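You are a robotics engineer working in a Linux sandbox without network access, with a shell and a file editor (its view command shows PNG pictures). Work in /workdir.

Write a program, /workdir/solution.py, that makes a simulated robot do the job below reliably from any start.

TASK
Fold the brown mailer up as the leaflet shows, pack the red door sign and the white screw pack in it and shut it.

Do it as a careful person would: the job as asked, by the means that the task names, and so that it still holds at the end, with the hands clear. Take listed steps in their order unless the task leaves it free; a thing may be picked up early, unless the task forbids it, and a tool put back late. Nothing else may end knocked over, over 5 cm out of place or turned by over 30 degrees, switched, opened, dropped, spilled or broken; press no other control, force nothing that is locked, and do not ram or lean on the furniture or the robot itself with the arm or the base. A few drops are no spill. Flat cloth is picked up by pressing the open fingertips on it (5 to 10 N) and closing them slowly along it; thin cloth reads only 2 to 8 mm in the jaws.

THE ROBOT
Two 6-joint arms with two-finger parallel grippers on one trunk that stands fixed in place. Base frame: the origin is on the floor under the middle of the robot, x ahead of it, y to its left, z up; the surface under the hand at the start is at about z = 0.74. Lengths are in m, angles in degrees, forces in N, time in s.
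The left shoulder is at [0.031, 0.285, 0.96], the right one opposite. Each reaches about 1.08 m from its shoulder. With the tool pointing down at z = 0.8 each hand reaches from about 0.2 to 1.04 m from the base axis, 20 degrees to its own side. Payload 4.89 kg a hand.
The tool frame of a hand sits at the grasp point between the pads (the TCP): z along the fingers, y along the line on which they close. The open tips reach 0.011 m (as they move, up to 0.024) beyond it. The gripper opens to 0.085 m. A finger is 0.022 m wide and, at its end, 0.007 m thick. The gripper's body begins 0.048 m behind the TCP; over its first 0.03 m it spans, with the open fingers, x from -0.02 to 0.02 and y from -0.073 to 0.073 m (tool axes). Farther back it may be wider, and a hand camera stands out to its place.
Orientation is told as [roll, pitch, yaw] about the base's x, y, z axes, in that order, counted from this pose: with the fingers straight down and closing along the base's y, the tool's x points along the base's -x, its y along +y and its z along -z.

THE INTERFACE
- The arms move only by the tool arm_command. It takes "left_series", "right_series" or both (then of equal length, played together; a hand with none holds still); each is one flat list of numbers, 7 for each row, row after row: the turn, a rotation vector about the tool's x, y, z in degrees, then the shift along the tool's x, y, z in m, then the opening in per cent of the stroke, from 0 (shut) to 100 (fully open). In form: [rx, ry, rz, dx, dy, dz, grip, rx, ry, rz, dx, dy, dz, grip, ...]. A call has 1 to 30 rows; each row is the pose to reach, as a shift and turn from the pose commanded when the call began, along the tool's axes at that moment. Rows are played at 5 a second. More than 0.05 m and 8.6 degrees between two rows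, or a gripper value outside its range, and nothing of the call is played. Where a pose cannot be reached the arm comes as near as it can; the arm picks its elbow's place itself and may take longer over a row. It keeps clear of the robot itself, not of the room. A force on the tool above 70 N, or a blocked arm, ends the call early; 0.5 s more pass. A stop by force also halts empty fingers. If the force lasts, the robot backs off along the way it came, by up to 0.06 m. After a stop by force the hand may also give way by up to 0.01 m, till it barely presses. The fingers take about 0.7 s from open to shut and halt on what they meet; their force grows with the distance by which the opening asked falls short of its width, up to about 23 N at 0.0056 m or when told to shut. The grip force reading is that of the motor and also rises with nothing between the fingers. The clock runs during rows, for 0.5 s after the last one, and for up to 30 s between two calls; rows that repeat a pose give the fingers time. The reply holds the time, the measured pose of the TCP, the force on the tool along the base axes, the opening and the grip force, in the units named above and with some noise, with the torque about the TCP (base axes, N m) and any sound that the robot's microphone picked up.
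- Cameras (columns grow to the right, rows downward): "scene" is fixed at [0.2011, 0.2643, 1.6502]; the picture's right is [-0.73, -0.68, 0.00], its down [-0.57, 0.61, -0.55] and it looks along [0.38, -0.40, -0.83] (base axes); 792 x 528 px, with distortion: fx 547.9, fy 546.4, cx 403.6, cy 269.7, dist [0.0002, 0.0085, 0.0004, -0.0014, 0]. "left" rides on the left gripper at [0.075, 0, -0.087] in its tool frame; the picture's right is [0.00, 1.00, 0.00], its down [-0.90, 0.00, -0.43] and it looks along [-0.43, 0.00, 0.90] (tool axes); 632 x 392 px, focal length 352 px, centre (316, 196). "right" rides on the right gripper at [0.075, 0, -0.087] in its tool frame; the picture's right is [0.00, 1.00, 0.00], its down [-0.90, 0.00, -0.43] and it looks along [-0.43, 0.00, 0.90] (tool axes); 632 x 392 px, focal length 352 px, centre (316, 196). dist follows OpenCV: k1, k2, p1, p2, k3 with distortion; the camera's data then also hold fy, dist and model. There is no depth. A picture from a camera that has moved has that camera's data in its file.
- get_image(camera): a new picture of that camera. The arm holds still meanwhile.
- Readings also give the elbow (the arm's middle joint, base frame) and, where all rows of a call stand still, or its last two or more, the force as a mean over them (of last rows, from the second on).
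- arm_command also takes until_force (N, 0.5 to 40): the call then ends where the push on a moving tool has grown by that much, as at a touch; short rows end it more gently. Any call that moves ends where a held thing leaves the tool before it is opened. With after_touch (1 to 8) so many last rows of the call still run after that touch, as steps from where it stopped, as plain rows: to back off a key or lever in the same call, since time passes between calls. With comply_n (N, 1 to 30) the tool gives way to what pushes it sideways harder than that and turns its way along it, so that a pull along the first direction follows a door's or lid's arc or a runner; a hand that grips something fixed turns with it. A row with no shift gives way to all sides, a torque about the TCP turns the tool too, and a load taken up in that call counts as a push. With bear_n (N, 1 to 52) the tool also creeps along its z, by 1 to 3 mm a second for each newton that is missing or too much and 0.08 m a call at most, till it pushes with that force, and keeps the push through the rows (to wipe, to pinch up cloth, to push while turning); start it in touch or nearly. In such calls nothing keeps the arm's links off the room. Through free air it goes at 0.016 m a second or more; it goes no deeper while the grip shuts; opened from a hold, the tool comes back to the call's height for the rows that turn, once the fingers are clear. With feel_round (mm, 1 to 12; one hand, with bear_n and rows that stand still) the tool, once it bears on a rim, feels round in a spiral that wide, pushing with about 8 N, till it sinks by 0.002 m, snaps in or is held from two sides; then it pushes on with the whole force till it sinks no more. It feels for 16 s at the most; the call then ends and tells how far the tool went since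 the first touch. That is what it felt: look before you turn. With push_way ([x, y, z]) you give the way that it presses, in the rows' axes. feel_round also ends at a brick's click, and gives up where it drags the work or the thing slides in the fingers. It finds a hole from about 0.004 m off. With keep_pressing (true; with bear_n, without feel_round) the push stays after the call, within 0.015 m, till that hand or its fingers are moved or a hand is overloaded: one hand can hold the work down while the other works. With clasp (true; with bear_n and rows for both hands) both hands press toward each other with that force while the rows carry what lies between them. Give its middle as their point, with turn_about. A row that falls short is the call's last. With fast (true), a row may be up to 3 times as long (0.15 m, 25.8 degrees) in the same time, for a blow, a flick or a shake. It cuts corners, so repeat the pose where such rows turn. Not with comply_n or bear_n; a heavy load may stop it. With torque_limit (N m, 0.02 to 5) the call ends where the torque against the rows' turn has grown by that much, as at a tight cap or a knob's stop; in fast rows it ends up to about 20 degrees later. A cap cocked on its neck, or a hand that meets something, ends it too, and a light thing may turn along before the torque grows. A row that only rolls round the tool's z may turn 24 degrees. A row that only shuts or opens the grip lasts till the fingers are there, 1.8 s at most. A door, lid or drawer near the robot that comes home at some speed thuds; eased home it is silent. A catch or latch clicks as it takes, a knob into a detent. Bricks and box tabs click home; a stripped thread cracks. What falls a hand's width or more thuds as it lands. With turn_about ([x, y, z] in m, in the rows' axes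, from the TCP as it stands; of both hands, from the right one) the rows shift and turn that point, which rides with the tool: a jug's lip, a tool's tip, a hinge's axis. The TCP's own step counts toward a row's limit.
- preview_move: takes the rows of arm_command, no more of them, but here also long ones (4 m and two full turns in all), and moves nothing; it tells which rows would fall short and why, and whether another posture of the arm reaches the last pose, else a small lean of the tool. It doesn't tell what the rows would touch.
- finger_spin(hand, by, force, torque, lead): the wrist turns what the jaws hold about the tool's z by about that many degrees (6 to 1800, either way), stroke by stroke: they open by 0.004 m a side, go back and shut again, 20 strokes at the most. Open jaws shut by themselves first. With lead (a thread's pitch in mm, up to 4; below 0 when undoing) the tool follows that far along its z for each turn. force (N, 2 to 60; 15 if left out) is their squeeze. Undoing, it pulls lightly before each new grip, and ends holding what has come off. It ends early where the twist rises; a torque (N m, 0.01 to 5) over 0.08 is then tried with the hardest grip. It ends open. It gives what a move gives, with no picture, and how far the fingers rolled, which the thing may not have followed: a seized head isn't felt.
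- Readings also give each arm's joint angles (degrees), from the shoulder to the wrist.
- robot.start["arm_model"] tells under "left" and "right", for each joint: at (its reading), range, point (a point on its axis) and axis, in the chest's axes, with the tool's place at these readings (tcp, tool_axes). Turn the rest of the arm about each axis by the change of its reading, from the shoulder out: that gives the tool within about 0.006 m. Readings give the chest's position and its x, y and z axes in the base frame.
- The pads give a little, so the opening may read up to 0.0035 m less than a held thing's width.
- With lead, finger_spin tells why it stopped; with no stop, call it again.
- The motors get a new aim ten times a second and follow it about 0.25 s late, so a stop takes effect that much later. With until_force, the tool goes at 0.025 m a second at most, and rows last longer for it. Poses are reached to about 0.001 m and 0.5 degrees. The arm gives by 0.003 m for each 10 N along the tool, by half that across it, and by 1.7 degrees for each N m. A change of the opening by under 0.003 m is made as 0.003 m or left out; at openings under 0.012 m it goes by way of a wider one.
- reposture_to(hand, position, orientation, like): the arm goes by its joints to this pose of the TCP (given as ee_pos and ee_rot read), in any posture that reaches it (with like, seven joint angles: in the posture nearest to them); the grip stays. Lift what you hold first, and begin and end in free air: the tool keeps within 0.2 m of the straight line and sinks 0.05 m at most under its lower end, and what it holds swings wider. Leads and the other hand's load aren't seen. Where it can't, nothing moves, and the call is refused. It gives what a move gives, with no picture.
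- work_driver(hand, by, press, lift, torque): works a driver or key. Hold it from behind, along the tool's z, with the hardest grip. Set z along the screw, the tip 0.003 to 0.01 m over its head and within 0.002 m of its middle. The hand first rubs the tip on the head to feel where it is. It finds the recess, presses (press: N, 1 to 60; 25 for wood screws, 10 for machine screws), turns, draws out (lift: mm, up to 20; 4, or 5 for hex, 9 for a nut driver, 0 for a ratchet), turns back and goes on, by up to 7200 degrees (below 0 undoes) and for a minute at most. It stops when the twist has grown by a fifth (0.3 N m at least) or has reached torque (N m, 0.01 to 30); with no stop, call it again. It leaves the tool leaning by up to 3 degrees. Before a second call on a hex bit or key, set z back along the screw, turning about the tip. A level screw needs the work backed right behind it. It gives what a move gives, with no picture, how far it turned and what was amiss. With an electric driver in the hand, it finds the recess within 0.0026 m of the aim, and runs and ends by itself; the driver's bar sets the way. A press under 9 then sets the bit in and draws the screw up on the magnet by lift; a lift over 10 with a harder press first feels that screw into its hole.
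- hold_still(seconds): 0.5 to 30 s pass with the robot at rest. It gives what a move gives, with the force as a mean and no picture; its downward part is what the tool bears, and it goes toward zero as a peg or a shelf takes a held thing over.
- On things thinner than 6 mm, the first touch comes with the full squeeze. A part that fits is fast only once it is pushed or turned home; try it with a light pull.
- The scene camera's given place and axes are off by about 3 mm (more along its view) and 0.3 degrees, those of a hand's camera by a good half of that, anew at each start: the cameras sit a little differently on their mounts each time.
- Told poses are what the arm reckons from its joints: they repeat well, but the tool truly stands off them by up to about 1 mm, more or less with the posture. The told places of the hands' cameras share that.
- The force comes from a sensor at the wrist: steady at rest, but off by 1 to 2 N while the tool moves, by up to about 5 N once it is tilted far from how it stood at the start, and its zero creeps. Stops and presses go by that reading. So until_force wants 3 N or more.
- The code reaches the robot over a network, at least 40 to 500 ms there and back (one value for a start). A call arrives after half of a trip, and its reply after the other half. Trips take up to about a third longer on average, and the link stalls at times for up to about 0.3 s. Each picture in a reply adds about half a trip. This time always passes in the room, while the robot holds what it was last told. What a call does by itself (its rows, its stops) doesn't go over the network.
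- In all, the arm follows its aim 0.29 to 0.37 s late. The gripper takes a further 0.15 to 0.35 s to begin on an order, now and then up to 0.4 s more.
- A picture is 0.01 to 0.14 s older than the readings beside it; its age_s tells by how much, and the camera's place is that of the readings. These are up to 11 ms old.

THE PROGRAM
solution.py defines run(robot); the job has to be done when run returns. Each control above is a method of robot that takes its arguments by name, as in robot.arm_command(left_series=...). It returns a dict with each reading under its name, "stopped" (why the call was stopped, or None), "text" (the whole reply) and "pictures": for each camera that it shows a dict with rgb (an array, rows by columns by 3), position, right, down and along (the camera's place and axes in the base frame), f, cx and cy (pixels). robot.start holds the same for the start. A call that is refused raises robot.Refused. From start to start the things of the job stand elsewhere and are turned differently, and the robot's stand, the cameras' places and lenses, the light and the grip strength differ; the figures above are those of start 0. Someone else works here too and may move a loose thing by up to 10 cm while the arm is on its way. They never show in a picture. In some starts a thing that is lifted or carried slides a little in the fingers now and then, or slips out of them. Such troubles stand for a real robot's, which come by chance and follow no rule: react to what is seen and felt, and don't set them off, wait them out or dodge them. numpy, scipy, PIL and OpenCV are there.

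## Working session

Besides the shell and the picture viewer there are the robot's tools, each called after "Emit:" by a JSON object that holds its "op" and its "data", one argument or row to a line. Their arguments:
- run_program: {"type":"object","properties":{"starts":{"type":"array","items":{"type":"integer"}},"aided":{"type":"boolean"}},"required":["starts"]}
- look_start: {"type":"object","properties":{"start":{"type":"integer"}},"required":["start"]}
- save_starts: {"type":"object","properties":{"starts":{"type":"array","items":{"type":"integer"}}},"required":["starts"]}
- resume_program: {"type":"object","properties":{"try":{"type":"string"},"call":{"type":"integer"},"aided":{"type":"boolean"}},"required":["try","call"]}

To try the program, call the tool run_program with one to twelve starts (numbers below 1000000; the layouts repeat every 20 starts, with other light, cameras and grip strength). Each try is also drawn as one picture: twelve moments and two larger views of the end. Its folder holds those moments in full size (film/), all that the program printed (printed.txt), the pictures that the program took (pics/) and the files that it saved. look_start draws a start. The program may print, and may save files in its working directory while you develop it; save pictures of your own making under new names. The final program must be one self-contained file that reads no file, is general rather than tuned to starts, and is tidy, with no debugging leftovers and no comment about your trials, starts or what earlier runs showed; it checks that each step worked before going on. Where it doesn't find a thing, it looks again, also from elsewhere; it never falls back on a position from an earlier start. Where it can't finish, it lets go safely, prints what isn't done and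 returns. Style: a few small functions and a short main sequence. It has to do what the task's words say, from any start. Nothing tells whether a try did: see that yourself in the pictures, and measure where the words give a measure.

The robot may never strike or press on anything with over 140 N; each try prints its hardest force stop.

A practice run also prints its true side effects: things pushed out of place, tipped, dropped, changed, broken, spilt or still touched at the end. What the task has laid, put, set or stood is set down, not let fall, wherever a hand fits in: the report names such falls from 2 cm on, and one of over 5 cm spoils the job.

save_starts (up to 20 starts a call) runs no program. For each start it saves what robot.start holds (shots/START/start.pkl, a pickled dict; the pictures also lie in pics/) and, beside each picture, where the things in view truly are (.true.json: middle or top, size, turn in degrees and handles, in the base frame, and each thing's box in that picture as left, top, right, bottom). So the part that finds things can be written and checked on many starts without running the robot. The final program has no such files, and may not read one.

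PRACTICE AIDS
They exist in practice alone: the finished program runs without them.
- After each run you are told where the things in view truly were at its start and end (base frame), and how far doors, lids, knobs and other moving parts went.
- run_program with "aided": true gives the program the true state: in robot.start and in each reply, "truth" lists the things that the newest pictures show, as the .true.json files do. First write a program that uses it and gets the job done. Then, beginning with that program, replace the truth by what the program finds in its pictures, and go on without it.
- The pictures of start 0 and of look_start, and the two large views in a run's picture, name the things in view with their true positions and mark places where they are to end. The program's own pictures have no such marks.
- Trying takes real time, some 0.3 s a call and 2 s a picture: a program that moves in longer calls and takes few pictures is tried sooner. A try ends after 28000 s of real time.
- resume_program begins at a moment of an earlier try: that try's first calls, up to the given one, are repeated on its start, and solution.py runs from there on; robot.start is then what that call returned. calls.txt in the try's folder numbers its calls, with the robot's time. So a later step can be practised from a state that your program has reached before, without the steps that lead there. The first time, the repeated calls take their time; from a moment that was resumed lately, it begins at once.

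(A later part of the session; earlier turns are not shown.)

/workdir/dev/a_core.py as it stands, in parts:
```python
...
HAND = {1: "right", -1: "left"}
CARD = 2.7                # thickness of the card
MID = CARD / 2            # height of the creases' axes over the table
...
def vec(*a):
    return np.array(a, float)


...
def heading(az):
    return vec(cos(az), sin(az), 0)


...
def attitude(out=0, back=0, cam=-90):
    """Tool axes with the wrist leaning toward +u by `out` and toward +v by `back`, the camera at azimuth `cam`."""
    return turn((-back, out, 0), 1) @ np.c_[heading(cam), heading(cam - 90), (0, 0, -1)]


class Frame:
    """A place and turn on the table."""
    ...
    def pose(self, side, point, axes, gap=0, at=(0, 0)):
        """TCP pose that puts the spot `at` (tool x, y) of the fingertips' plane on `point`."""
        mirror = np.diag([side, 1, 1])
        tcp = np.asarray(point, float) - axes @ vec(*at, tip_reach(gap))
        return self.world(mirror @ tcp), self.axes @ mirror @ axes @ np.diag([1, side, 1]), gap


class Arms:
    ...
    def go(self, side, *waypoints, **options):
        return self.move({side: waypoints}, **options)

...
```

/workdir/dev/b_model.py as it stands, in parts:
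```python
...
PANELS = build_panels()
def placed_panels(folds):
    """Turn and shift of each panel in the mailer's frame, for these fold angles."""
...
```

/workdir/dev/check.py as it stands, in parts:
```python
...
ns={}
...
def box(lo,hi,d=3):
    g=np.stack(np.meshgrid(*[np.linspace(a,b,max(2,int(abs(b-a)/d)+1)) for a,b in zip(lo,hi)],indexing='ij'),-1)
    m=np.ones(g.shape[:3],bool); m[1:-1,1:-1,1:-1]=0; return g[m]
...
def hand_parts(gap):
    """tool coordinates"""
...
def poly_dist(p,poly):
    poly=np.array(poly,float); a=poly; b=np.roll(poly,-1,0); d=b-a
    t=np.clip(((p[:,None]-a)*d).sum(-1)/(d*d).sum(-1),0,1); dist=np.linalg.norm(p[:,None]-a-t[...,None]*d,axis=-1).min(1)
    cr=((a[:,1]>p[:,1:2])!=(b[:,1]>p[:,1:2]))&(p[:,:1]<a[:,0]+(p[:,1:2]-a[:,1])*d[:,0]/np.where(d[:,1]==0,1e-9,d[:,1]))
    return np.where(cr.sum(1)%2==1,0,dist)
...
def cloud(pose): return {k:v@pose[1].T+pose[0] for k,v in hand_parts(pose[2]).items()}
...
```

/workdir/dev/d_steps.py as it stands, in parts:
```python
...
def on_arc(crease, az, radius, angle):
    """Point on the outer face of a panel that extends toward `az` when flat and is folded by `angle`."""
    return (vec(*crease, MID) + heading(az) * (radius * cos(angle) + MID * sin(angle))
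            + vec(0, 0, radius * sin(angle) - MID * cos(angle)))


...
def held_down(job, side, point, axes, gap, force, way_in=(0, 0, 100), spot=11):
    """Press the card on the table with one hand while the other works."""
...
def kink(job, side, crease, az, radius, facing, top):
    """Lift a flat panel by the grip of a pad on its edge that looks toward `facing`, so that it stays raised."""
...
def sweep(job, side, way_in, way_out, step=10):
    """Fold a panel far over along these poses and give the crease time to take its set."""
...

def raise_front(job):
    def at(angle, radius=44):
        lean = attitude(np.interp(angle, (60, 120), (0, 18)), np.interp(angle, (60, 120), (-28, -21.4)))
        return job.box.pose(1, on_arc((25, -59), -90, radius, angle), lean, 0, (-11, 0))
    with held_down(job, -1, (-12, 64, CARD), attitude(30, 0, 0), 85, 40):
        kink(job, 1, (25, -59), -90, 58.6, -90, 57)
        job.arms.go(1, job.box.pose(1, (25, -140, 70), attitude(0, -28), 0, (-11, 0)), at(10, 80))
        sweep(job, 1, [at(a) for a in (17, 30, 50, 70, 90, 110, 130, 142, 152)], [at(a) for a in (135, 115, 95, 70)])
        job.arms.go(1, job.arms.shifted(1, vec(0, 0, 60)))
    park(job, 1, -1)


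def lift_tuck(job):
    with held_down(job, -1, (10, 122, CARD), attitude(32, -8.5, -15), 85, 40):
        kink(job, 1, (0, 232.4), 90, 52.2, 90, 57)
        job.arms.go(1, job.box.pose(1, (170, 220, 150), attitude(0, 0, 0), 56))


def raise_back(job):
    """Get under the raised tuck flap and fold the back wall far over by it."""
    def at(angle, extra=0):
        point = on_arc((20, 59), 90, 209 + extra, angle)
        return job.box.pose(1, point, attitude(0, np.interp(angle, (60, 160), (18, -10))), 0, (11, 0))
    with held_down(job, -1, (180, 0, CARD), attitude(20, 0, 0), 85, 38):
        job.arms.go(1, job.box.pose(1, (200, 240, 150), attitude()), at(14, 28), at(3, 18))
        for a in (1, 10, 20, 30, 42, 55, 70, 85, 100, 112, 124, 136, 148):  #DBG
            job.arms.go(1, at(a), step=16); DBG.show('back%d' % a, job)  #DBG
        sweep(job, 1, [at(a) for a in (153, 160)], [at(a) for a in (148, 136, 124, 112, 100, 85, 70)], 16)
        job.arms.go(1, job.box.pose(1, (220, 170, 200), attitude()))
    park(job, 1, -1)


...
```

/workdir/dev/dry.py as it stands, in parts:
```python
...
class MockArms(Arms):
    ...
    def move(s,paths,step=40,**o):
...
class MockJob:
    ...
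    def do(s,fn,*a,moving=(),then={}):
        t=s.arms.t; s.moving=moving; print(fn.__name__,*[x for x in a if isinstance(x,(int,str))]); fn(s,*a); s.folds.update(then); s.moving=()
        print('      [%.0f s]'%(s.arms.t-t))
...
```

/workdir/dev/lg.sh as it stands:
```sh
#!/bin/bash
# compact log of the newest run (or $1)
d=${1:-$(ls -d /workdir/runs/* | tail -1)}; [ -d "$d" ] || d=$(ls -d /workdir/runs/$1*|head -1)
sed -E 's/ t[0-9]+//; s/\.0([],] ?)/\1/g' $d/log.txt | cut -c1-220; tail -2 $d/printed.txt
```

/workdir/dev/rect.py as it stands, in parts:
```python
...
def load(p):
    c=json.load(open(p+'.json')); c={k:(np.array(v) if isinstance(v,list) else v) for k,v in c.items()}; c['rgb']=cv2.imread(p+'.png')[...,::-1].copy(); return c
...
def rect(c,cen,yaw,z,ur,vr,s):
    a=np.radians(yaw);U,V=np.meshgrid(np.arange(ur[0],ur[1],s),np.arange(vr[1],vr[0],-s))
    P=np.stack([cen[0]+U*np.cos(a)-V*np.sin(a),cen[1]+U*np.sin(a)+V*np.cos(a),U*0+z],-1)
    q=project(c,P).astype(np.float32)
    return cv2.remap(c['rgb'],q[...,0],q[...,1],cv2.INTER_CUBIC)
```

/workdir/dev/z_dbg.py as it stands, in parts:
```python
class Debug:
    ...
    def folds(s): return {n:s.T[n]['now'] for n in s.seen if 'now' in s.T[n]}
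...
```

```bash
cd /workdir; dev/lg.sh
```

```text
look L[-271.4,-64.1,200.6] F[-0.2,0.9,-0.5] g0.0 R[39.2,-60.8,299.5] F[0.6,2.7,-0.1] g67.6 | d[0,0] 0.0 back=90 front=89 li=89 lo=90 lt=90 lw=95 lid=-24 ri=97 ro=90 rt=82 rw=95 tuck=62
hold L[-271.6,-64.9,201.1] F[0,-0.5,-0.6] g0.0 R[102.7,-14.5,58.5] F[2.5,-6.8,34.2] g0.0 | d[0,0] 0.0 ro=90
lida L[29,121.6,202.8] F[1.3,-0.3,-1.1] g48.9 R[103,-14,58.3] F[3.3,-5.7,34] g0.0 | d[-0.2,0.4] -0.1 
lidb L[28.5,67.8,196.4] F[0.4,0.6,-0.5] g48.4 R[103,-13.7,58.2] F[3.8,-5,34.5] g0.0 | d[-0.2,0.4] -0.1 back=91 lid=-6 tuck=66
lidc L[28.7,31.9,176] F[-0.5,0.5,0.7] g48.9 R[103,-13.6,58.2] F[3.2,-4.7,33.8] g0.0 | d[-0.4,0.6] 0.0 lid=9 tuck=76
lid22 L[29.2,7.1,145.9] F[-0.3,-1.1,3.7] g48.9 R[103,-13.5,58.2] F[3.1,-4.5,33.9] g0.0 | d[-0.4,0.6] 0.0 lid=21 tuck=90
lid35 L[28.7,-9.9,132] F[-1.7,0.9,2.6] g49.1 R[103.1,-13.4,58.1] F[4.3,-3.7,34.3] g0.0 | d[-0.4,0.6] 0.0 back=91 lid=33 tuck=92
lid45 L[28.9,-21.5,118.9] F[0.4,0,1.9] g49.1 R[103.2,-13.3,58.1] F[3.4,-3.4,32.8] g0.0 | d[-0.4,0.6] 0.0 lid=43 tuck=91
   ! ['stopped in row 3 (left hand): the held thing left the tool; the commanded pose is now the measured one']
lid48 L[29.4,-20.4,111.6] F[-3,-3.3,3] g40.0 R[104,-12.6,57.6] F[1.3,0.6,33.5] g0.0 | d[-0.5,1.6] 0.2 lid=47 tuck=107
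lid58 L[29.5,-28,96.9] F[-0.8,-2,0.9] g40.0 R[104.1,-12.6,57.5] F[1.7,1.3,34.2] g0.0 | d[-0.5,1.8] 0.0 lid=57
lid64 L[29.6,-31.4,87] F[0.5,-3.6,1.2] g40.0 R[104.2,-12.6,57.5] F[1.7,1,33.5] g0.0 | d[-0.5,1.8] 0.0 lid=63
lid68 L[29.8,-33.1,80.5] F[0.4,-4.4,0.5] g40.0 R[104.2,-12.6,57.5] F[1.8,1.1,33.5] g0.0 | d[-0.6,2] 0.0 lid=67
lid70 L[30.1,-41.3,78.3] F[1.3,2.3,0.4] g55.9 R[104.3,-12.5,57.4] F[2,1.1,33.4] g0.0 | d[-0.6,2] 0.0 tuck=103
lid76 L[29.9,-48.7,75.6] F[-0.2,0.4,1.1] g60.3 R[104.4,-12.5,57.4] F[2.3,0.9,34.2] g0.0 | d[-0.6,2] 0.0 lid=75 tuck=101
lid83 L[30.1,-51.1,71.4] F[1,-1.3,1.9] g60.1 R[104.4,-12.5,57.3] F[2.8,0.7,33.2] g0.0 | d[-0.6,2] 0.0 lid=82 tuck=97
lid88 L[30,-51.6,64.4] F[0.6,-0.5,1.3] g60.1 R[104.4,-12.5,57.3] F[2.5,0.9,33.1] g0.0 | d[-0.6,2] 0.0 lid=88 tuck=92
lid91 L[29.6,-51.8,59.9] F[0.4,0.4,1.3] g60.3 R[104.4,-12.5,57.3] F[2.6,0.7,33.1] g0.0 | d[-0.6,2] 0.0 lid=90 tuck=89
lid94 L[29.7,-51.3,58.7] F[-1,0.1,7.5] g60.8 R[104.4,-12.5,57.3] F[2.7,1.1,32.8] g0.0 | d[-0.8,1.9] 0.0 lid=91
up5 L[30.3,-52.1,64] F[0.1,-0.4,-0.9] g60.1 R[104.4,-12.6,57.2] F[2.6,1,33] g0.0 | d[-1.1,1.7] 0.0 
off L[30,-52.4,139.6] F[-0.5,-0.7,-1.5] g60.1 R[104.4,-12.6,57.2] F[2.4,0.5,32.6] g0.0 | d[-1.1,1.7] 0.0 
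look L[-258.2,-40.6,199.8] F[-0.4,-0.7,-0.6] g60.1 R[42.3,-61.1,298.9] F[0.9,2.2,0.3] g0.0 | d[0,0] 0.0 ro=90
look L[-258.2,-40.6,199.8] F[-1.3,-1.1,-0.6] g60.1 R[40.9,-59.5,299.3] F[1.1,1.9,0.5] g0.0 | d[0,0] 0.0 
```

```bash
cd /workdir; cat dev/rect.py; ls shots/0 shots/0/pics runs/040_start3 runs/040_start3/pics; python3 - <<'E'
import json,glob
for s in range(20):
    T=json.load(open(glob.glob(f'/workdir/shots/{s}/pics/*scene*.true.json')[0]))
    T=T if isinstance(T,list) else T.get('things',T)
    print(s,[(t['name'][:9],t.get('centre'),t.get('size'),t.get('yaw')) for t in T if t['name'] in('brown mailer','red door sign','white screw pack')],[t['name'] for t in T if 'mailer' not in t['name']][2:])
E
```

```text
import cv2,numpy as np,json
def load(p):
    c=json.load(open(p+'.json')); c={k:(np.array(v) if isinstance(v,list) else v) for k,v in c.items()}; c['rgb']=cv2.imread(p+'.png')[...,::-1].copy(); return c
def project(c,P):
    d=P-c['position']; z=d@c['along']; x=d@c['right']/z; y=d@c['down']/z
    if 'dist' in c:
        k1,k2,p1,p2,k3=c['dist']; r=x*x+y*y; f=1+k1*r+k2*r*r+k3*r**3
        x,y=x*f+2*p1*x*y+p2*(r+2*x*x),y*f+p1*(r+2*y*y)+2*p2*x*y
    return np.stack([c['cx']+c['f']*x,c['cy']+c.get('fy',c['f'])*y],-1)
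def rect(c,cen,yaw,z,ur,vr,s):
    a=np.radians(yaw);U,V=np.meshgrid(np.arange(ur[0],ur[1],s),np.arange(vr[1],vr[0],-s))
    P=np.stack([cen[0]+U*np.cos(a)-V*np.sin(a),cen[1]+U*np.sin(a)+V*np.cos(a),U*0+z],-1)
    q=project(c,P).astype(np.float32)
    return cv2.remap(c['rgb'],q[...,0],q[...,1],cv2.INTER_CUBIC)
runs/040_start3:
calls.txt
film
film.png
log.txt
pics
printed.txt
solution.py

runs/040_start3/pics:
315_scene.json
315_scene.png
317_right.json
317_right.png
347_right.json
347_right.png
352_right.json
352_right.png

shots/0:
pics
start.pkl

shots/0/pics:
000_left.json
000_left.png
000_left.true.json
000_right.json
000_right.png
000_right.true.json
000_scene.json
000_scene.png
000_scene.true.json
0 [('brown mai', [0.547, -0.054, 0.741], [0.196, 0.118, 0.003], -127.0), ('red door ', [0.582, 0.224, 0.748], [0.13, 0.052, 0.016], 154.0), ('white scr', [0.614, -0.355, 0.748], [0.06, 0.04, 0.017], -103.0)] []
1 [('brown mai', [0.466, -0.037, 0.741], [0.196, 0.118, 0.003], -136.0), ('red door ', [0.542, 0.272, 0.748], [0.13, 0.052, 0.016], -4.0), ('white scr', [0.502, -0.352, 0.748], [0.06, 0.04, 0.017], -97.0)] []
2 [('brown mai', [0.431, 0.129, 0.741], [0.196, 0.118, 0.003], -91.0), ('red door ', [0.552, 0.435, 0.748], [0.13, 0.052, 0.016], 73.0), ('white scr', [0.508, -0.239, 0.748], [0.06, 0.04, 0.017], -94.0)] []
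3 [('brown mai', [0.486, -0.084, 0.741], [0.196, 0.118, 0.003], -88.0), ('red door ', [0.502, 0.289, 0.748], [0.13, 0.052, 0.016], 66.0), ('white scr', [0.503, -0.363, 0.748], [0.06, 0.04, 0.017], -127.0)] ['orange t-shirt']
4 [('brown mai', [0.56, 0.063, 0.741], [0.196, 0.118, 0.003], -64.0), ('red door ', [0.586, 0.369, 0.748], [0.13, 0.052, 0.016], 134.0), ('white scr', [0.591, -0.281, 0.748], [0.06, 0.04, 0.017], -63.0)] []
5 [('brown mai', [0.555, -0.154, 0.741], [0.196, 0.118, 0.003], -67.0), ('red door ', [0.582, 0.217, 0.748], [0.13, 0.052, 0.016], -175.0), ('white scr', [0.609, -0.422, 0.748], [0.06, 0.04, 0.017], -75.0)] ['orange t-shirt']
6 [('brown mai', [0.456, -0.108, 0.741], [0.196, 0.118, 0.003], -104.0), ('red door ', [0.478, 0.334, 0.748], [0.13, 0.052, 0.016], -125.0), ('white scr', [0.494, -0.406, 0.748], [0.06, 0.04, 0.017], -86.0)] ['orange t-shirt']
7 [('brown mai', [0.392, -0.008, 0.741], [0.196, 0.118, 0.003], -128.0), ('red door ', [0.466, 0.317, 0.748], [0.13, 0.052, 0.016], -78.0), ('white scr', [0.433, -0.301, 0.748], [0.06, 0.04, 0.017], -126.0)] ['orange t-shirt']
8 [('brown mai', [0.446, -0.136, 0.741], [0.196, 0.118, 0.003], -68.0), ('red door ', [0.429, 0.245, 0.748], [0.13, 0.052, 0.016], 18.0), ('white scr', [0.438, -0.395, 0.748], [0.06, 0.04, 0.017], -105.0)] []
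9 [('brown mai', [0.492, -0.097, 0.741], [0.196, 0.118, 0.003], -66.0), ('red door ', [0.506, 0.252, 0.748], [0.13, 0.052, 0.016], -46.0), ('white scr', [0.542, -0.384, 0.748], [0.06, 0.04, 0.017], -107.0)] []
10 [('brown mai', [0.466, -0.031, 0.741], [0.196, 0.118, 0.003], -62.0), ('red door ', [0.6, 0.328, 0.748], [0.13, 0.052, 0.016], 112.0), ('white scr', [0.581, -0.335, 0.748], [0.06, 0.04, 0.017], -86.0)] ['orange t-shirt']
11 [('brown mai', [0.541, -0.008, 0.741], [0.196, 0.118, 0.003], -139.0), ('red door ', [0.551, 0.286, 0.748], [0.13, 0.052, 0.016], 137.0), ('white scr', [0.565, -0.359, 0.748], [0.06, 0.04, 0.017], -81.0)] []
12 [('brown mai', [0.46, -0.028, 0.741], [0.196, 0.118, 0.003], -112.0), ('red door ', [0.495, 0.401, 0.748], [0.13, 0.052, 0.016], 50.0), ('white scr', [0.53, -0.288, 0.748], [0.06, 0.04, 0.017], -61.0)] []
13 [('brown mai', [0.388, -0.05, 0.741], [0.196, 0.118, 0.003], -49.0), ('red door ', [0.448, 0.252, 0.748], [0.13, 0.052, 0.016], 172.0), ('white scr', [0.492, -0.394, 0.748], [0.06, 0.04, 0.017], -89.0)] []
14 [('brown mai', [0.446, 0.034, 0.741], [0.196, 0.118, 0.003], -32.0), ('red door ', [0.483, 0.395, 0.748], [0.13, 0.052, 0.016], 6.0), ('white scr', [0.547, -0.236, 0.748], [0.06, 0.04, 0.017], -70.0)] []
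15 [('brown mai', [0.382, -0.105, 0.741], [0.196, 0.118, 0.003], -100.0), ('red door ', [0.451, 0.269, 0.748], [0.13, 0.052, 0.016], 24.0), ('white scr', [0.451, -0.409, 0.748], [0.06, 0.04, 0.017], -67.0)] []
16 [('brown mai', [0.481, -0.008, 0.741], [0.196, 0.118, 0.003], -102.0), ('red door ', [0.483, 0.35, 0.748], [0.13, 0.052, 0.016], -62.0), ('white scr', [0.547, -0.22, 0.748], [0.06, 0.04, 0.017], -97.0)] []
17 [('brown mai', [0.494, 0.092, 0.741], [0.196, 0.118, 0.003], -115.0), ('red door ', [0.533, 0.383, 0.748], [0.13, 0.052, 0.016], 13.0), ('white scr', [0.5, -0.236, 0.748], [0.06, 0.04, 0.017], -74.0)] []
18 [('brown mai', [0.502, -0.056, 0.741], [0.196, 0.118, 0.003], -79.0), ('red door ', [0.586, 0.224, 0.748], [0.13, 0.052, 0.016], 40.0), ('white scr', [0.566, -0.457, 0.748], [0.06, 0.04, 0.017], -104.0)] []
19 [('brown mai', [0.49, -0.183, 0.741], [0.196, 0.118, 0.003], -73.0), ('red door ', [0.493, 0.182, 0.748], [0.13, 0.052, 0.016], -110.0), ('white scr', [0.522, -0.468, 0.748], [0.06, 0.04, 0.017], -121.0)] ['orange t-shirt']
```

```bash
cd /workdir/dev; cat > v1.py <<'E'
from rect import *
import sys
tiles=[]
for s in range(20):
    c=load(f'/workdir/shots/{s}/pics/000_scene')
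    im=rect(c,(0,0),-90,0.74,(-.8,.8),(.15,1.05),.004)[...,::-1].copy()
    for x in (.3,.5,.7,.9): cv2.line(im,(0,int((1.05-x)/.004)),(6,int((1.05-x)/.004)),(0,255,255),1)
    cv2.putText(im,str(s),(8,16),0,.6,(0,255,0),2); tiles.append(im)
cv2.imwrite('/tmp/top.png',np.vstack([np.hstack(tiles[i:i+4]) for i in range(0,20,4)]))
E
python3 v1.py
```

```text
(no output)
```

View /tmp/top.png

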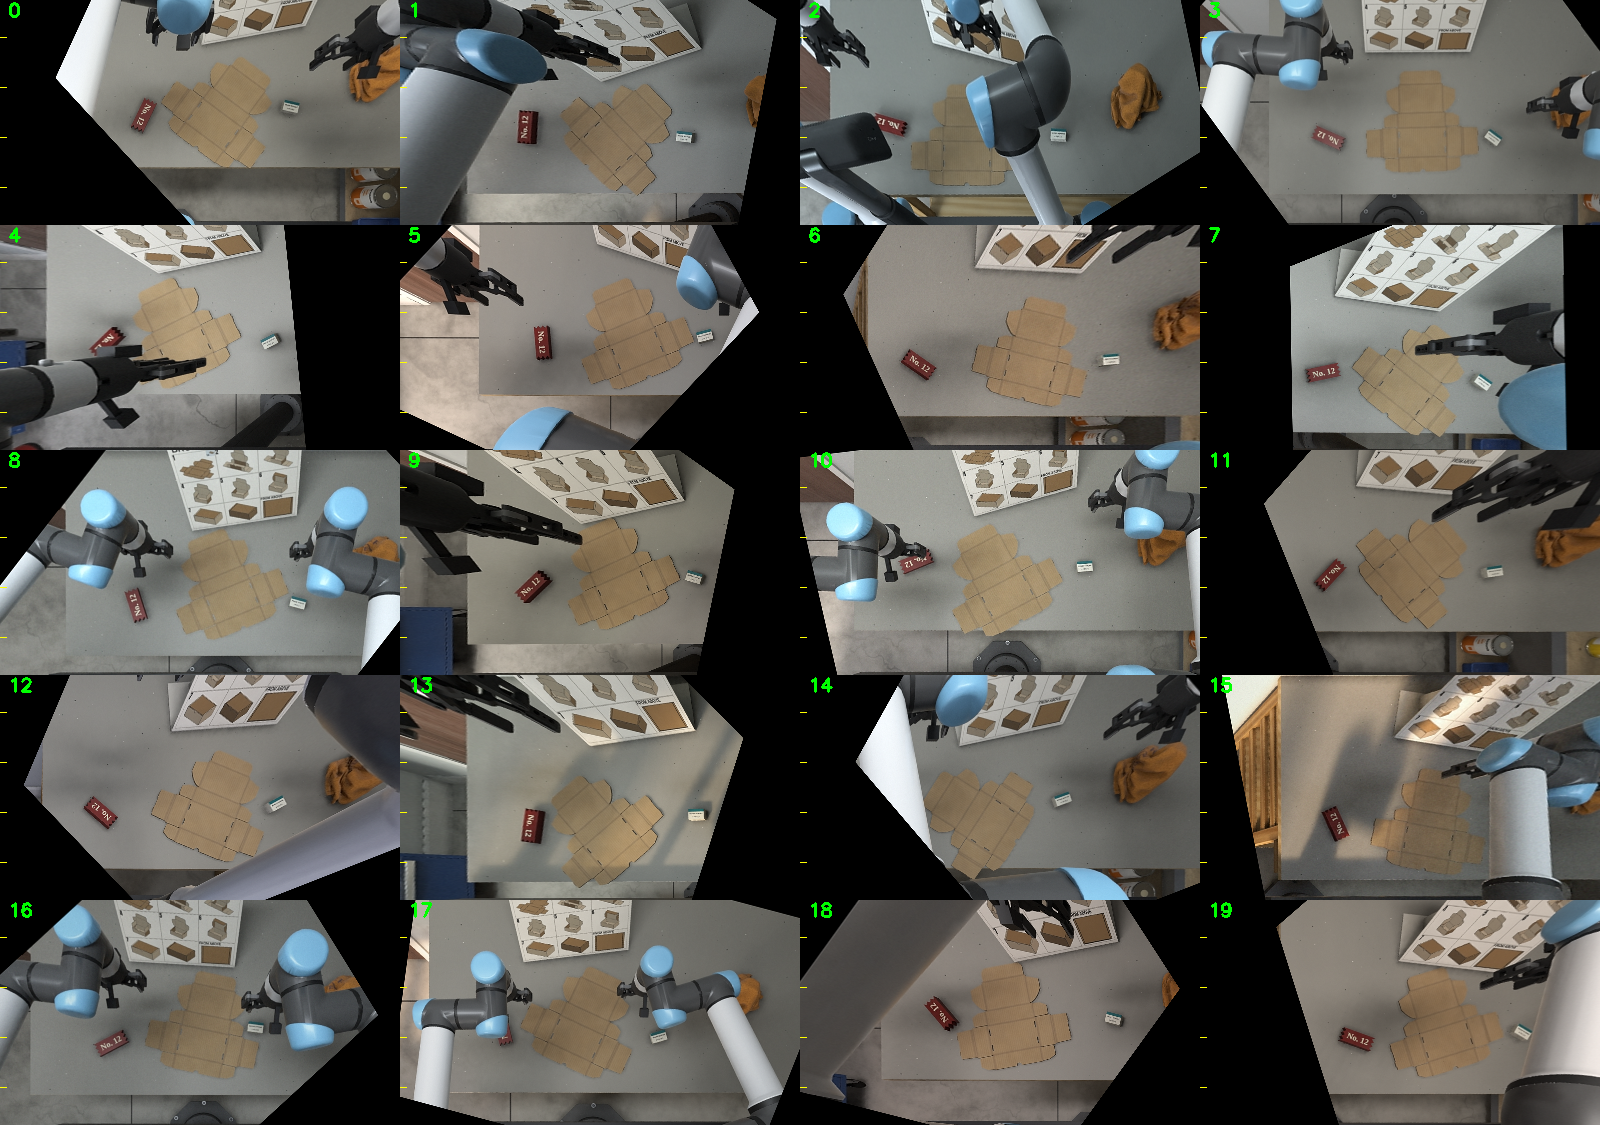

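```bash
cd /workdir; cat runs/040_start3/pics/317_right.json; python3 - <<'E'
import cv2,numpy as np,pickle
a=[cv2.imread(f'/workdir/runs/040_start3/pics/{n}_right.png') for n in (317,347)]
b=[cv2.imread(f'/workdir/shots/{n}/pics/000_{h}.png') for n,h in ((7,'left'),(15,'right'))]
cv2.imwrite('/tmp/a.png',np.vstack([np.hstack(a),np.hstack(b)]))
for s in range(20):
    S=pickle.load(open(f'/workdir/shots/{s}/start.pkl','rb')); print(s,S['left_ee_pos'],S['left_ee_rot'],S['right_ee_pos'],S['right_ee_rot'],S['chest position'],[round(S['pictures'][h]['f']) for h in('left','right')],'dist' in S['pictures']['left'])
E
```

```text
{"position": [0.3829, -0.126, 1.1075], "right": [0.0768, 0.9971, -0.0038], "down": [0.6755, -0.0493, 0.7357], "along": [0.7334, -0.0591, -0.6772], "f": 352.4, "cx": 316.0, "cy": 196.0, "age_s": 0.048}0 [0.629, 0.162, 1.0815] [0.0, 0.0, 0.1] [0.5944, -0.2676, 1.0363] [0.0, 0.0, 0.0] [0.0, -0.0002, 0.9601] [352, 352] False
1 [0.5411, 0.1481, 1.0691] [-0.1, 0.0, -0.1] [0.6717, -0.3439, 1.0222] [0.0, 0.0, 0.0] [-0.0, 0.0, 0.96] [352, 352] False
2 [0.5476, 0.3624, 1.0315] [0.0, 0.0, 0.0] [0.6078, -0.0504, 1.0252] [0.1, 0.0, -0.1] [0.0001, -0.0, 0.9599] [352, 352] False
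3 [0.6935, 0.2306, 1.0229] [0.0, 0.0, 0.0] [0.5429, -0.3957, 1.0372] [-0.1, 0.0, 0.0] [0.0, 0.0001, 0.9602] [352, 352] False
4 [0.639, 0.3406, 0.9743] [0.0, 0.0, 0.0] [0.5691, -0.2358, 1.0286] [0.0, 0.0, 0.0] [0.0, -0.0001, 0.96] [352, 352] False
5 [0.5536, 0.0873, 1.0609] [0.0, 0.0, 0.0] [0.5832, -0.4892, 1.0101] [0.0, -0.1, 0.1] [-0.0, -0.0001, 0.9599] [352, 352] False
6 [0.5352, 0.166, 1.0777] [0.1, 0.0, 0.0] [0.6111, -0.4583, 1.0766] [0.0, -0.1, 0.0] [0.0002, 0.0001, 0.96] [352, 352] False
7 [0.5107, 0.2317, 1.0811] [0.0, 0.0, 0.1] [0.6882, -0.2995, 0.9828] [0.0, 0.0, 0.1] [0.0002, 0.0001, 0.96] [352, 352] False
8 [0.5528, 0.0931, 0.9743] [0.0, 0.0, 0.0] [0.5269, -0.3928, 1.0272] [-0.1, 0.0, 0.1] [0.0001, -0.0, 0.96] [352, 352] False
9 [0.5498, 0.109, 1.0821] [0.0, 0.0, 0.0] [0.5603, -0.2892, 1.0739] [0.0, 0.0, 0.0] [0.0001, 0.0001, 0.9599] [352, 352] False
10 [0.5709, 0.2686, 0.9859] [0.0, 0.0, 0.0] [0.7094, -0.3471, 0.998] [0.0, 0.0, 0.0] [0.0001, -0.0, 0.9599] [352, 352] False
11 [0.5467, 0.2301, 1.0781] [0.0, 0.0, 0.1] [0.685, -0.3225, 1.0739] [0.0, 0.0, 0.0] [-0.0001, -0.0001, 0.96] [352, 352] False
12 [0.6573, 0.3618, 1.0254] [0.0, 0.0, 0.0] [0.5816, -0.2596, 1.0564] [0.0, 0.1, 0.2] [-0.0002, -0.0, 0.96] [352, 352] False
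13 [0.6129, 0.2021, 0.976] [0.0, 0.0, 0.0] [0.5535, -0.2893, 1.0608] [0.0, 0.0, 0.0] [0.0, 0.0, 0.9601] [352, 352] False
14 [0.5915, 0.3492, 1.0374] [0.0, 0.1, 0.0] [0.602, -0.1995, 1.0166] [0.0, 0.0, 0.0] [0.0002, -0.0001, 0.9602] [352, 352] False
15 [0.5519, 0.0948, 1.0282] [0.0, 0.1, 0.0] [0.5216, -0.3367, 0.9771] [0.0, 0.0, 0.0] [0.0001, 0.0001, 0.9599] [352, 352] False
16 [0.6037, 0.2156, 0.9886] [0.0, 0.0, 0.0] [0.525, -0.1953, 1.039] [0.1, 0.1, -0.2] [0.0001, 0.0, 0.9601] [352, 352] False
17 [0.5628, 0.2966, 1.0304] [0.0, 0.1, 0.0] [0.5901, -0.113, 1.0028] [0.0, 0.0, 0.0] [0.0001, 0.0001, 0.9601] [352, 352] False
18 [0.6203, 0.1761, 1.0302] [-0.1, -0.1, 0.1] [0.6273, -0.4154, 1.0263] [0.1, -0.1, 0.0] [0.0002, -0.0, 0.9601] [352, 352] False
19 [0.5602, -0.0029, 1.0483] [0.0, 0.0, 0.0] [0.532, -0.5147, 0.9956] [0.0, 0.0, 0.0] [-0.0, 0.0001, 0.96] [352, 352] False
```

View /tmp/a.png

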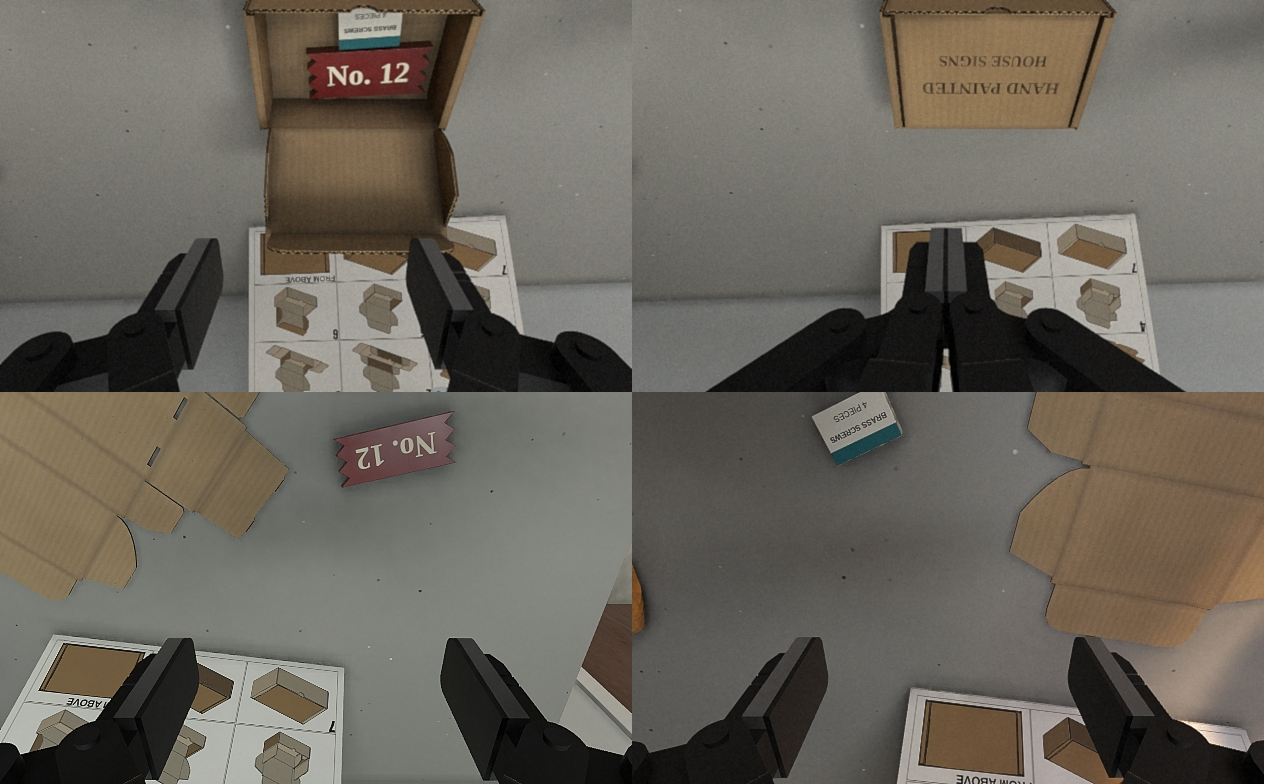

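```bash
cd /workdir/dev; cat > t9.py <<'E'
from check import *
import itertools
exec(open('d_steps.py').read(),ns); globals().update(ns)
F=Frame(0,0,0,0)
def worker(u):
    P=[];axes=attitude(0,-8,0);rim=heading(-90)
    for a in (0,20,40,57): P.append(F.pose(1,on_arc((u,-59),-90,58.6,a),axes,56,(0,28)))
    for a in (17,50,90,110,130,142,152):
        lean=attitude(np.interp(a,(60,120),(0,18)),np.interp(a,(60,120),(-28,-21.4)))
        P.append(F.pose(1,on_arc((u,-59),-90,44,a),lean,0,(-11,0)))
    return cKDTree(np.concatenate([np.concatenate(list(cloud(p).values()))[::2] for p in P]))
def card(folds,names):
    out=[]
    for n,(R,t) in placed_panels(folds).items():
        if n in names:
            o=np.array(PANELS[n][3]);g=np.stack(np.meshgrid(np.arange(o[:,0].min(),o[:,0].max()+1,3),np.arange(o[:,1].min(),o[:,1].max()+1,3)),-1).reshape(-1,2)
            g=g[poly_dist(g,o)<.5]; out.append(np.c_[g,np.full(len(g),MID)]@R.T+t)
    return np.concatenate(out)
back=cKDTree(card({'back':81,'lid':10,'tuck':27},['back','lid','tuck','left wing','right wing','left back ear','right back ear']))
front=cKDTree(np.concatenate([card({'front':a},['front','left front ear','right front ear']) for a in range(30,156,4)]))
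W=worker(45); res=[]
HP=np.concatenate(list(hand_parts(0).values()))[::3]
for u,v,out,bk,cam in itertools.product((0,15),(15,22,30,38),(20,30,38),(0,-6,-12,-18),(0,-30,-50,-70,-90)):
    p,R,_=F.pose(-1,(-u,v,CARD),attitude(out,bk,cam),0,(0,0)); C=HP@R.T+p
    d=[t.query(C,distance_upper_bound=40)[0].min() for t in (back,front,W)]
    res.append((min(d),u,v,out,bk,cam,*np.round(d)))
for r in sorted(res,reverse=True)[:14]: print(np.round(r))
E
time python3 t9.py
```

```text
[ 12.  15.  22.  30. -12. -90.  15.  12.  13.]
[ 12.   0.  30.  20. -18. -90.  19.  12.  12.]
[ 11.   0.  22.  20. -12. -90.  15.  11.  13.]
[ 11.   0.  22.  30. -12. -90.  15.  11.  23.]
[  9.   0.  38.  20. -18. -90.  11.   9.  19.]
[  9.  15.  15.  30.  -6. -90.  10.   9.  17.]
[  8.  15.  38.  20. -18. -90.  11.   9.   8.]
[  8.   0.  22.  20. -12. -30.   8.   8.  20.]
[  8.   0.  15.  20.  -6. -90.  11.   8.  17.]
[  8.  15.  15.  38.  -6. -90.  10.   8.  25.]
[  8.   0.  30.  20. -12. -90.   8.  19.  20.]
[  7.   0.  15.  30.  -6. -90.  10.   7.  25.]
[  7.   0.  15.  38.  -6. -90.  10.   7.  38.]
[  7.  15.  30.  20. -18. -90.  19.  12.   7.]
real	0m4.242s
user	0m4.212s
sys	0m0.080s
```

```bash
cd /workdir/dev; cp d_steps.py d_steps_v1.py; python3 - <<'E'
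s=open('d_steps.py').read()
def rep(a,b,n=1):
    global s
    assert s.count(a)>=1,a
    s=s.replace(a,b)
def block(name,new):
    global s
    i=s.index('def %s('%name); j=s.find('\n\n\n',i); j=len(s) if j<0 else j
    s=s[:i]+new.strip('\n')+s[j:]
block('park','''
def park(job):
    """Raise the hands and take them to where their cameras see the mailer from both sides."""
    paths = {}
    for side in HAND:
        p, axes, gap = job.arms.aim[side]
        paths[side] = [(vec(p[0], p[1], max(p[2], job.box.origin[2] + 100)), axes, gap),
                       job.box.pose(side, (185, 20, 305), attitude(10, 12))]
    job.arms.move(paths)
''')
rep("    park(job, 1, -1)\n","")
block('raise_front','''
def raise_front(job, side):
    def at(angle, radius=44):
        lean = attitude(np.interp(angle, (60, 120), (0, 18)), np.interp(angle, (60, 120), (-28, -21.4)))
        return job.box.pose(side, on_arc((38, -59), -90, radius, angle), lean, 0, (-11, 0))
    with held_down(job, -side, (0, 20, CARD), attitude(30, -12), 0, 35, (50, -50, 100)):
        job.arms.go(side, job.box.pose(side, (120, -110, 180), attitude(0, -8, -45), 56))
        kink(job, side, (38, -59), -90, 58.6, -90, 57)
        job.arms.go(side, job.box.pose(side, (38, -140, 70), attitude(0, -28), 0, (-11, 0)), at(10, 80))
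        sweep(job, side, [at(a) for a in (17, 30, 50, 70, 90, 110, 130, 142, 152)], [at(a) for a in (135, 115, 95, 70)])
        job.arms.go(side, job.box.pose(side, (130, -110, 140), attitude(10, -15)))
''')
block('lift_tuck','''
def lift_tuck(job, side):
    with held_down(job, -side, (10, 122, CARD), attitude(32, -8.5, -15), 85, 40):
        kink(job, side, (0, 232.4), 90, 52.2, 90, 57)
        job.arms.go(side, job.box.pose(side, (170, 220, 150), attitude(0, 0, 0), 56))
''')
block('raise_back','''
def raise_back(job, side):
    """Get under the raised tuck flap and fold the back wall far over by it."""
    def at(angle, extra=0):
        point = on_arc((20, 59), 90, 209 + extra, angle)
        return job.box.pose(side, point, attitude(0, np.interp(angle, (60, 160), (18, -10))), 0, (11, 0))
    with held_down(job, -side, (180, 0, CARD), attitude(20, 0, 0), 85, 38):
        job.arms.go(side, job.box.pose(side, (100, 240, 150), attitude()), at(14, 28), at(3, 18))
        sweep(job, side, [at(a) for a in (1, 10, 20, 30, 42, 55, 70, 85, 100, 112, 124, 136, 148, 153, 160)],
              [at(a) for a in (148, 136, 124, 112, 100, 85, 70)], 14)
        job.arms.go(side, job.box.pose(side, (200, 140, 250), attitude()))
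''')
open('d_steps.py','w').write(s)
E
cat > t10.py <<'E'
import dry; from dry import *
load('d_steps.py'); from dry import *
ns['push_until']=fake_push; ns['DBG'].T={}
def D(fn,*a,**k): J.do(fn,*a,**k); J.do(park)
what=sys.argv[1]; x,y=map(float,sys.argv[2:4]); J=MockJob(x,y); sd=1 if y<0 else -1
J.arms.quiet=True; park(J); J.arms.quiet=False
if what=='back':
    D(lift_tuck,sd,moving=('tuck',),then={'tuck':30})
    D(raise_back,sd,moving=('tuck','lid','back','left wing','right wing'),then={'back':81,'lid':10})
else:
    J.folds={'back':81,'lid':10,'tuck':27}
    D(raise_front,sd,moving=('front',),then={'front':85})
    for s in (1,-1): D(fold_ears,s,moving=(HAND[s]+' front ear',HAND[s]+' back ear'),then={HAND[s]+' front ear':87,HAND[s]+' back ear':87})
    for s in (1,-1): D(roll_side,s,moving=[HAND[s]+n for n in(' outer',' top',' inner',' front ear',' back ear')],then={HAND[s]+n:90 for n in(' outer',' top',' inner')})
    J.folds.update(back=89,front=89,lid=7)
    for s in (1,-1): D(fold_wing,s,moving=(HAND[s]+' wing',),then={HAND[s]+' wing':95})
    D(fold_tuck,-1,moving=('tuck','lid'),then={'tuck':62,'lid':-25})
    D(carry,-1,Frame(502,y+350,740,66),52,0,(0,2))
    D(push_sign_back,-1)
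    D(carry,1,Frame(503,y-300,740,-127),60,-90,(0,-24))
    D(shut_lid,-1,moving=('tuck','lid','left wing','right wing'),then={'lid':90,'tuck':90})
E
F='grep -v -E ^park|^\s+\[|r:right.outer/pad|l:left.outer/pad'
(for a in "back 365 -20" "back 460 60"; do echo "== $a"; python3 t10.py $a | $F; done) > /tmp/o1 & (for a in "rest 520 -20"; do echo "== $a"; python3 t10.py $a | $F; done) >/tmp/o2; wait; cut -c1-230 /tmp/o1 /tmp/o2
```

```text
== back 365 -20
lift_tuck 1
raise_back 1
== back 460 60
lift_tuck -1
raise_back -1
== rest 520 -20
raise_front 1
   held_down:28<__enter__:141 l:lid/backbox 3@8/11; l:tuck/backbox 0@8/11
   held_down:30<__enter__:141 l:lid/backbox 4@0/6
   held_down:35<__exit__:148 l:lid/backbox 3@4/9; l:tuck/backbox 0@3/9
fold_ears 1
fold_ears -1
roll_side 1
   held_down:28<__enter__:141 l:lid/link 5@13/16
   held_down:35<__exit__:148 l:lid/link 5@4/8
roll_side -1
   held_down:28<__enter__:141 r:lid/link 5@13/16
   held_down:35<__exit__:148 r:lid/link 5@4/8
fold_wing 1
fold_wing -1
fold_tuck -1
carry -1 52 0
   carry:242<do:55 l:front/link 0@0/4; l:back/link 0@0/4; l:lid/link 0@0/4
   carry:243<do:55 l:back/link 5@0/12; l:lid/link 0@0/12
push_sign_back -1
   push_sign_back:251<do:55 l:front/link 5@2/9
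carry 1 60 -90
shut_lid -1
   shut_lid:273<do:55 l:front/pad 6@0/3
```

```bash
cd /workdir/dev; sed -i 's/attitude(30, -12), 0, 35, (50, -50, 100))/attitude(30, -14), 0, 35, (40, -60, 70))/' d_steps.py
F='grep -E REACH|BODY|ELBOW|ROLL|ARMS|HANDS|LOW|W2|backbox|camera|body|wrist|=='
(for a in "back 345 -60" "back 365 -130" "back 365 100" "back 470 -130" "back 480 0" "rest 490 -20" "rest 490 -120" "rest 570 -130"; do echo "== $a"; python3 t10.py $a; done) |$F > /tmp/o1 & (for a in "rest 520 -120" "rest 520 100" "rest 490 80" "rest 550 100" "rest 470 0"; do echo "== $a"; python3 t10.py $a; done)|$F >/tmp/o2; wait; cut -c1-200 /tmp/o1 /tmp/o2
```

```text
== back 345 -60
   sweep:77<raise_back:123 BODY -8@52/53
   sweep:80<raise_back:123 BODY 1@0/21
== back 365 -130
== back 365 100
== back 470 -130
== back 480 0
== rest 490 -20
   held_down:28<__enter__:141 l:tuck/backbox 2@8/11
   kink:67<raise_front:104 HANDS 5@4/5
   held_down:35<__exit__:148 l:tuck/backbox 2@3/8
== rest 490 -120
   held_down:28<__enter__:141 l:tuck/backbox 2@8/11
   kink:67<raise_front:104 HANDS 5@4/5
   held_down:35<__exit__:148 l:tuck/backbox 2@3/8
   fold_ear:136<fold_ears:145 ELBOWr -0@6/8
   sweep:77<fold_ear:137 ELBOWr 4@0/17
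== rest 570 -130
   held_down:28<__enter__:141 l:tuck/backbox 2@8/11
   kink:67<raise_front:104 HANDS 5@4/5
   held_down:35<__exit__:148 l:tuck/backbox 2@3/8
== rest 520 -120
   held_down:28<__enter__:141 l:tuck/backbox 2@8/11
   kink:67<raise_front:104 HANDS 5@4/5
   held_down:35<__exit__:148 l:tuck/backbox 2@3/8
   fold_ear:136<fold_ears:145 ELBOWr 5@6/8
== rest 520 100
   held_down:28<__enter__:141 r:tuck/backbox 2@8/11
   kink:67<raise_front:104 HANDS 5@4/5
   held_down:35<__exit__:148 r:tuck/backbox 2@3/8
   fold_ear:136<fold_ears:145 ELBOWl 6@6/8
== rest 490 80
   held_down:28<__enter__:141 r:tuck/backbox 2@8/11
   kink:67<raise_front:104 HANDS 5@4/5
   held_down:35<__exit__:148 r:tuck/backbox 2@3/8
   fold_ear:136<fold_ears:145 ELBOWl 2@6/8
== rest 550 100
   held_down:28<__enter__:141 r:tuck/backbox 2@8/11
   kink:67<raise_front:104 HANDS 5@4/5
   held_down:35<__exit__:148 r:tuck/backbox 2@3/8
== rest 470 0
   held_down:28<__enter__:141 r:tuck/backbox 2@8/11
   kink:67<raise_front:104 HANDS 5@4/5
   raise_front:105<do:55 BODY 2@12/14
   held_down:35<__exit__:148 r:tuck/backbox 2@3/8
   fold_ear:136<fold_ears:145 ELBOWr 6@5/8
   fold_ear:136<fold_ears:145 ELBOWl 6@5/8
```

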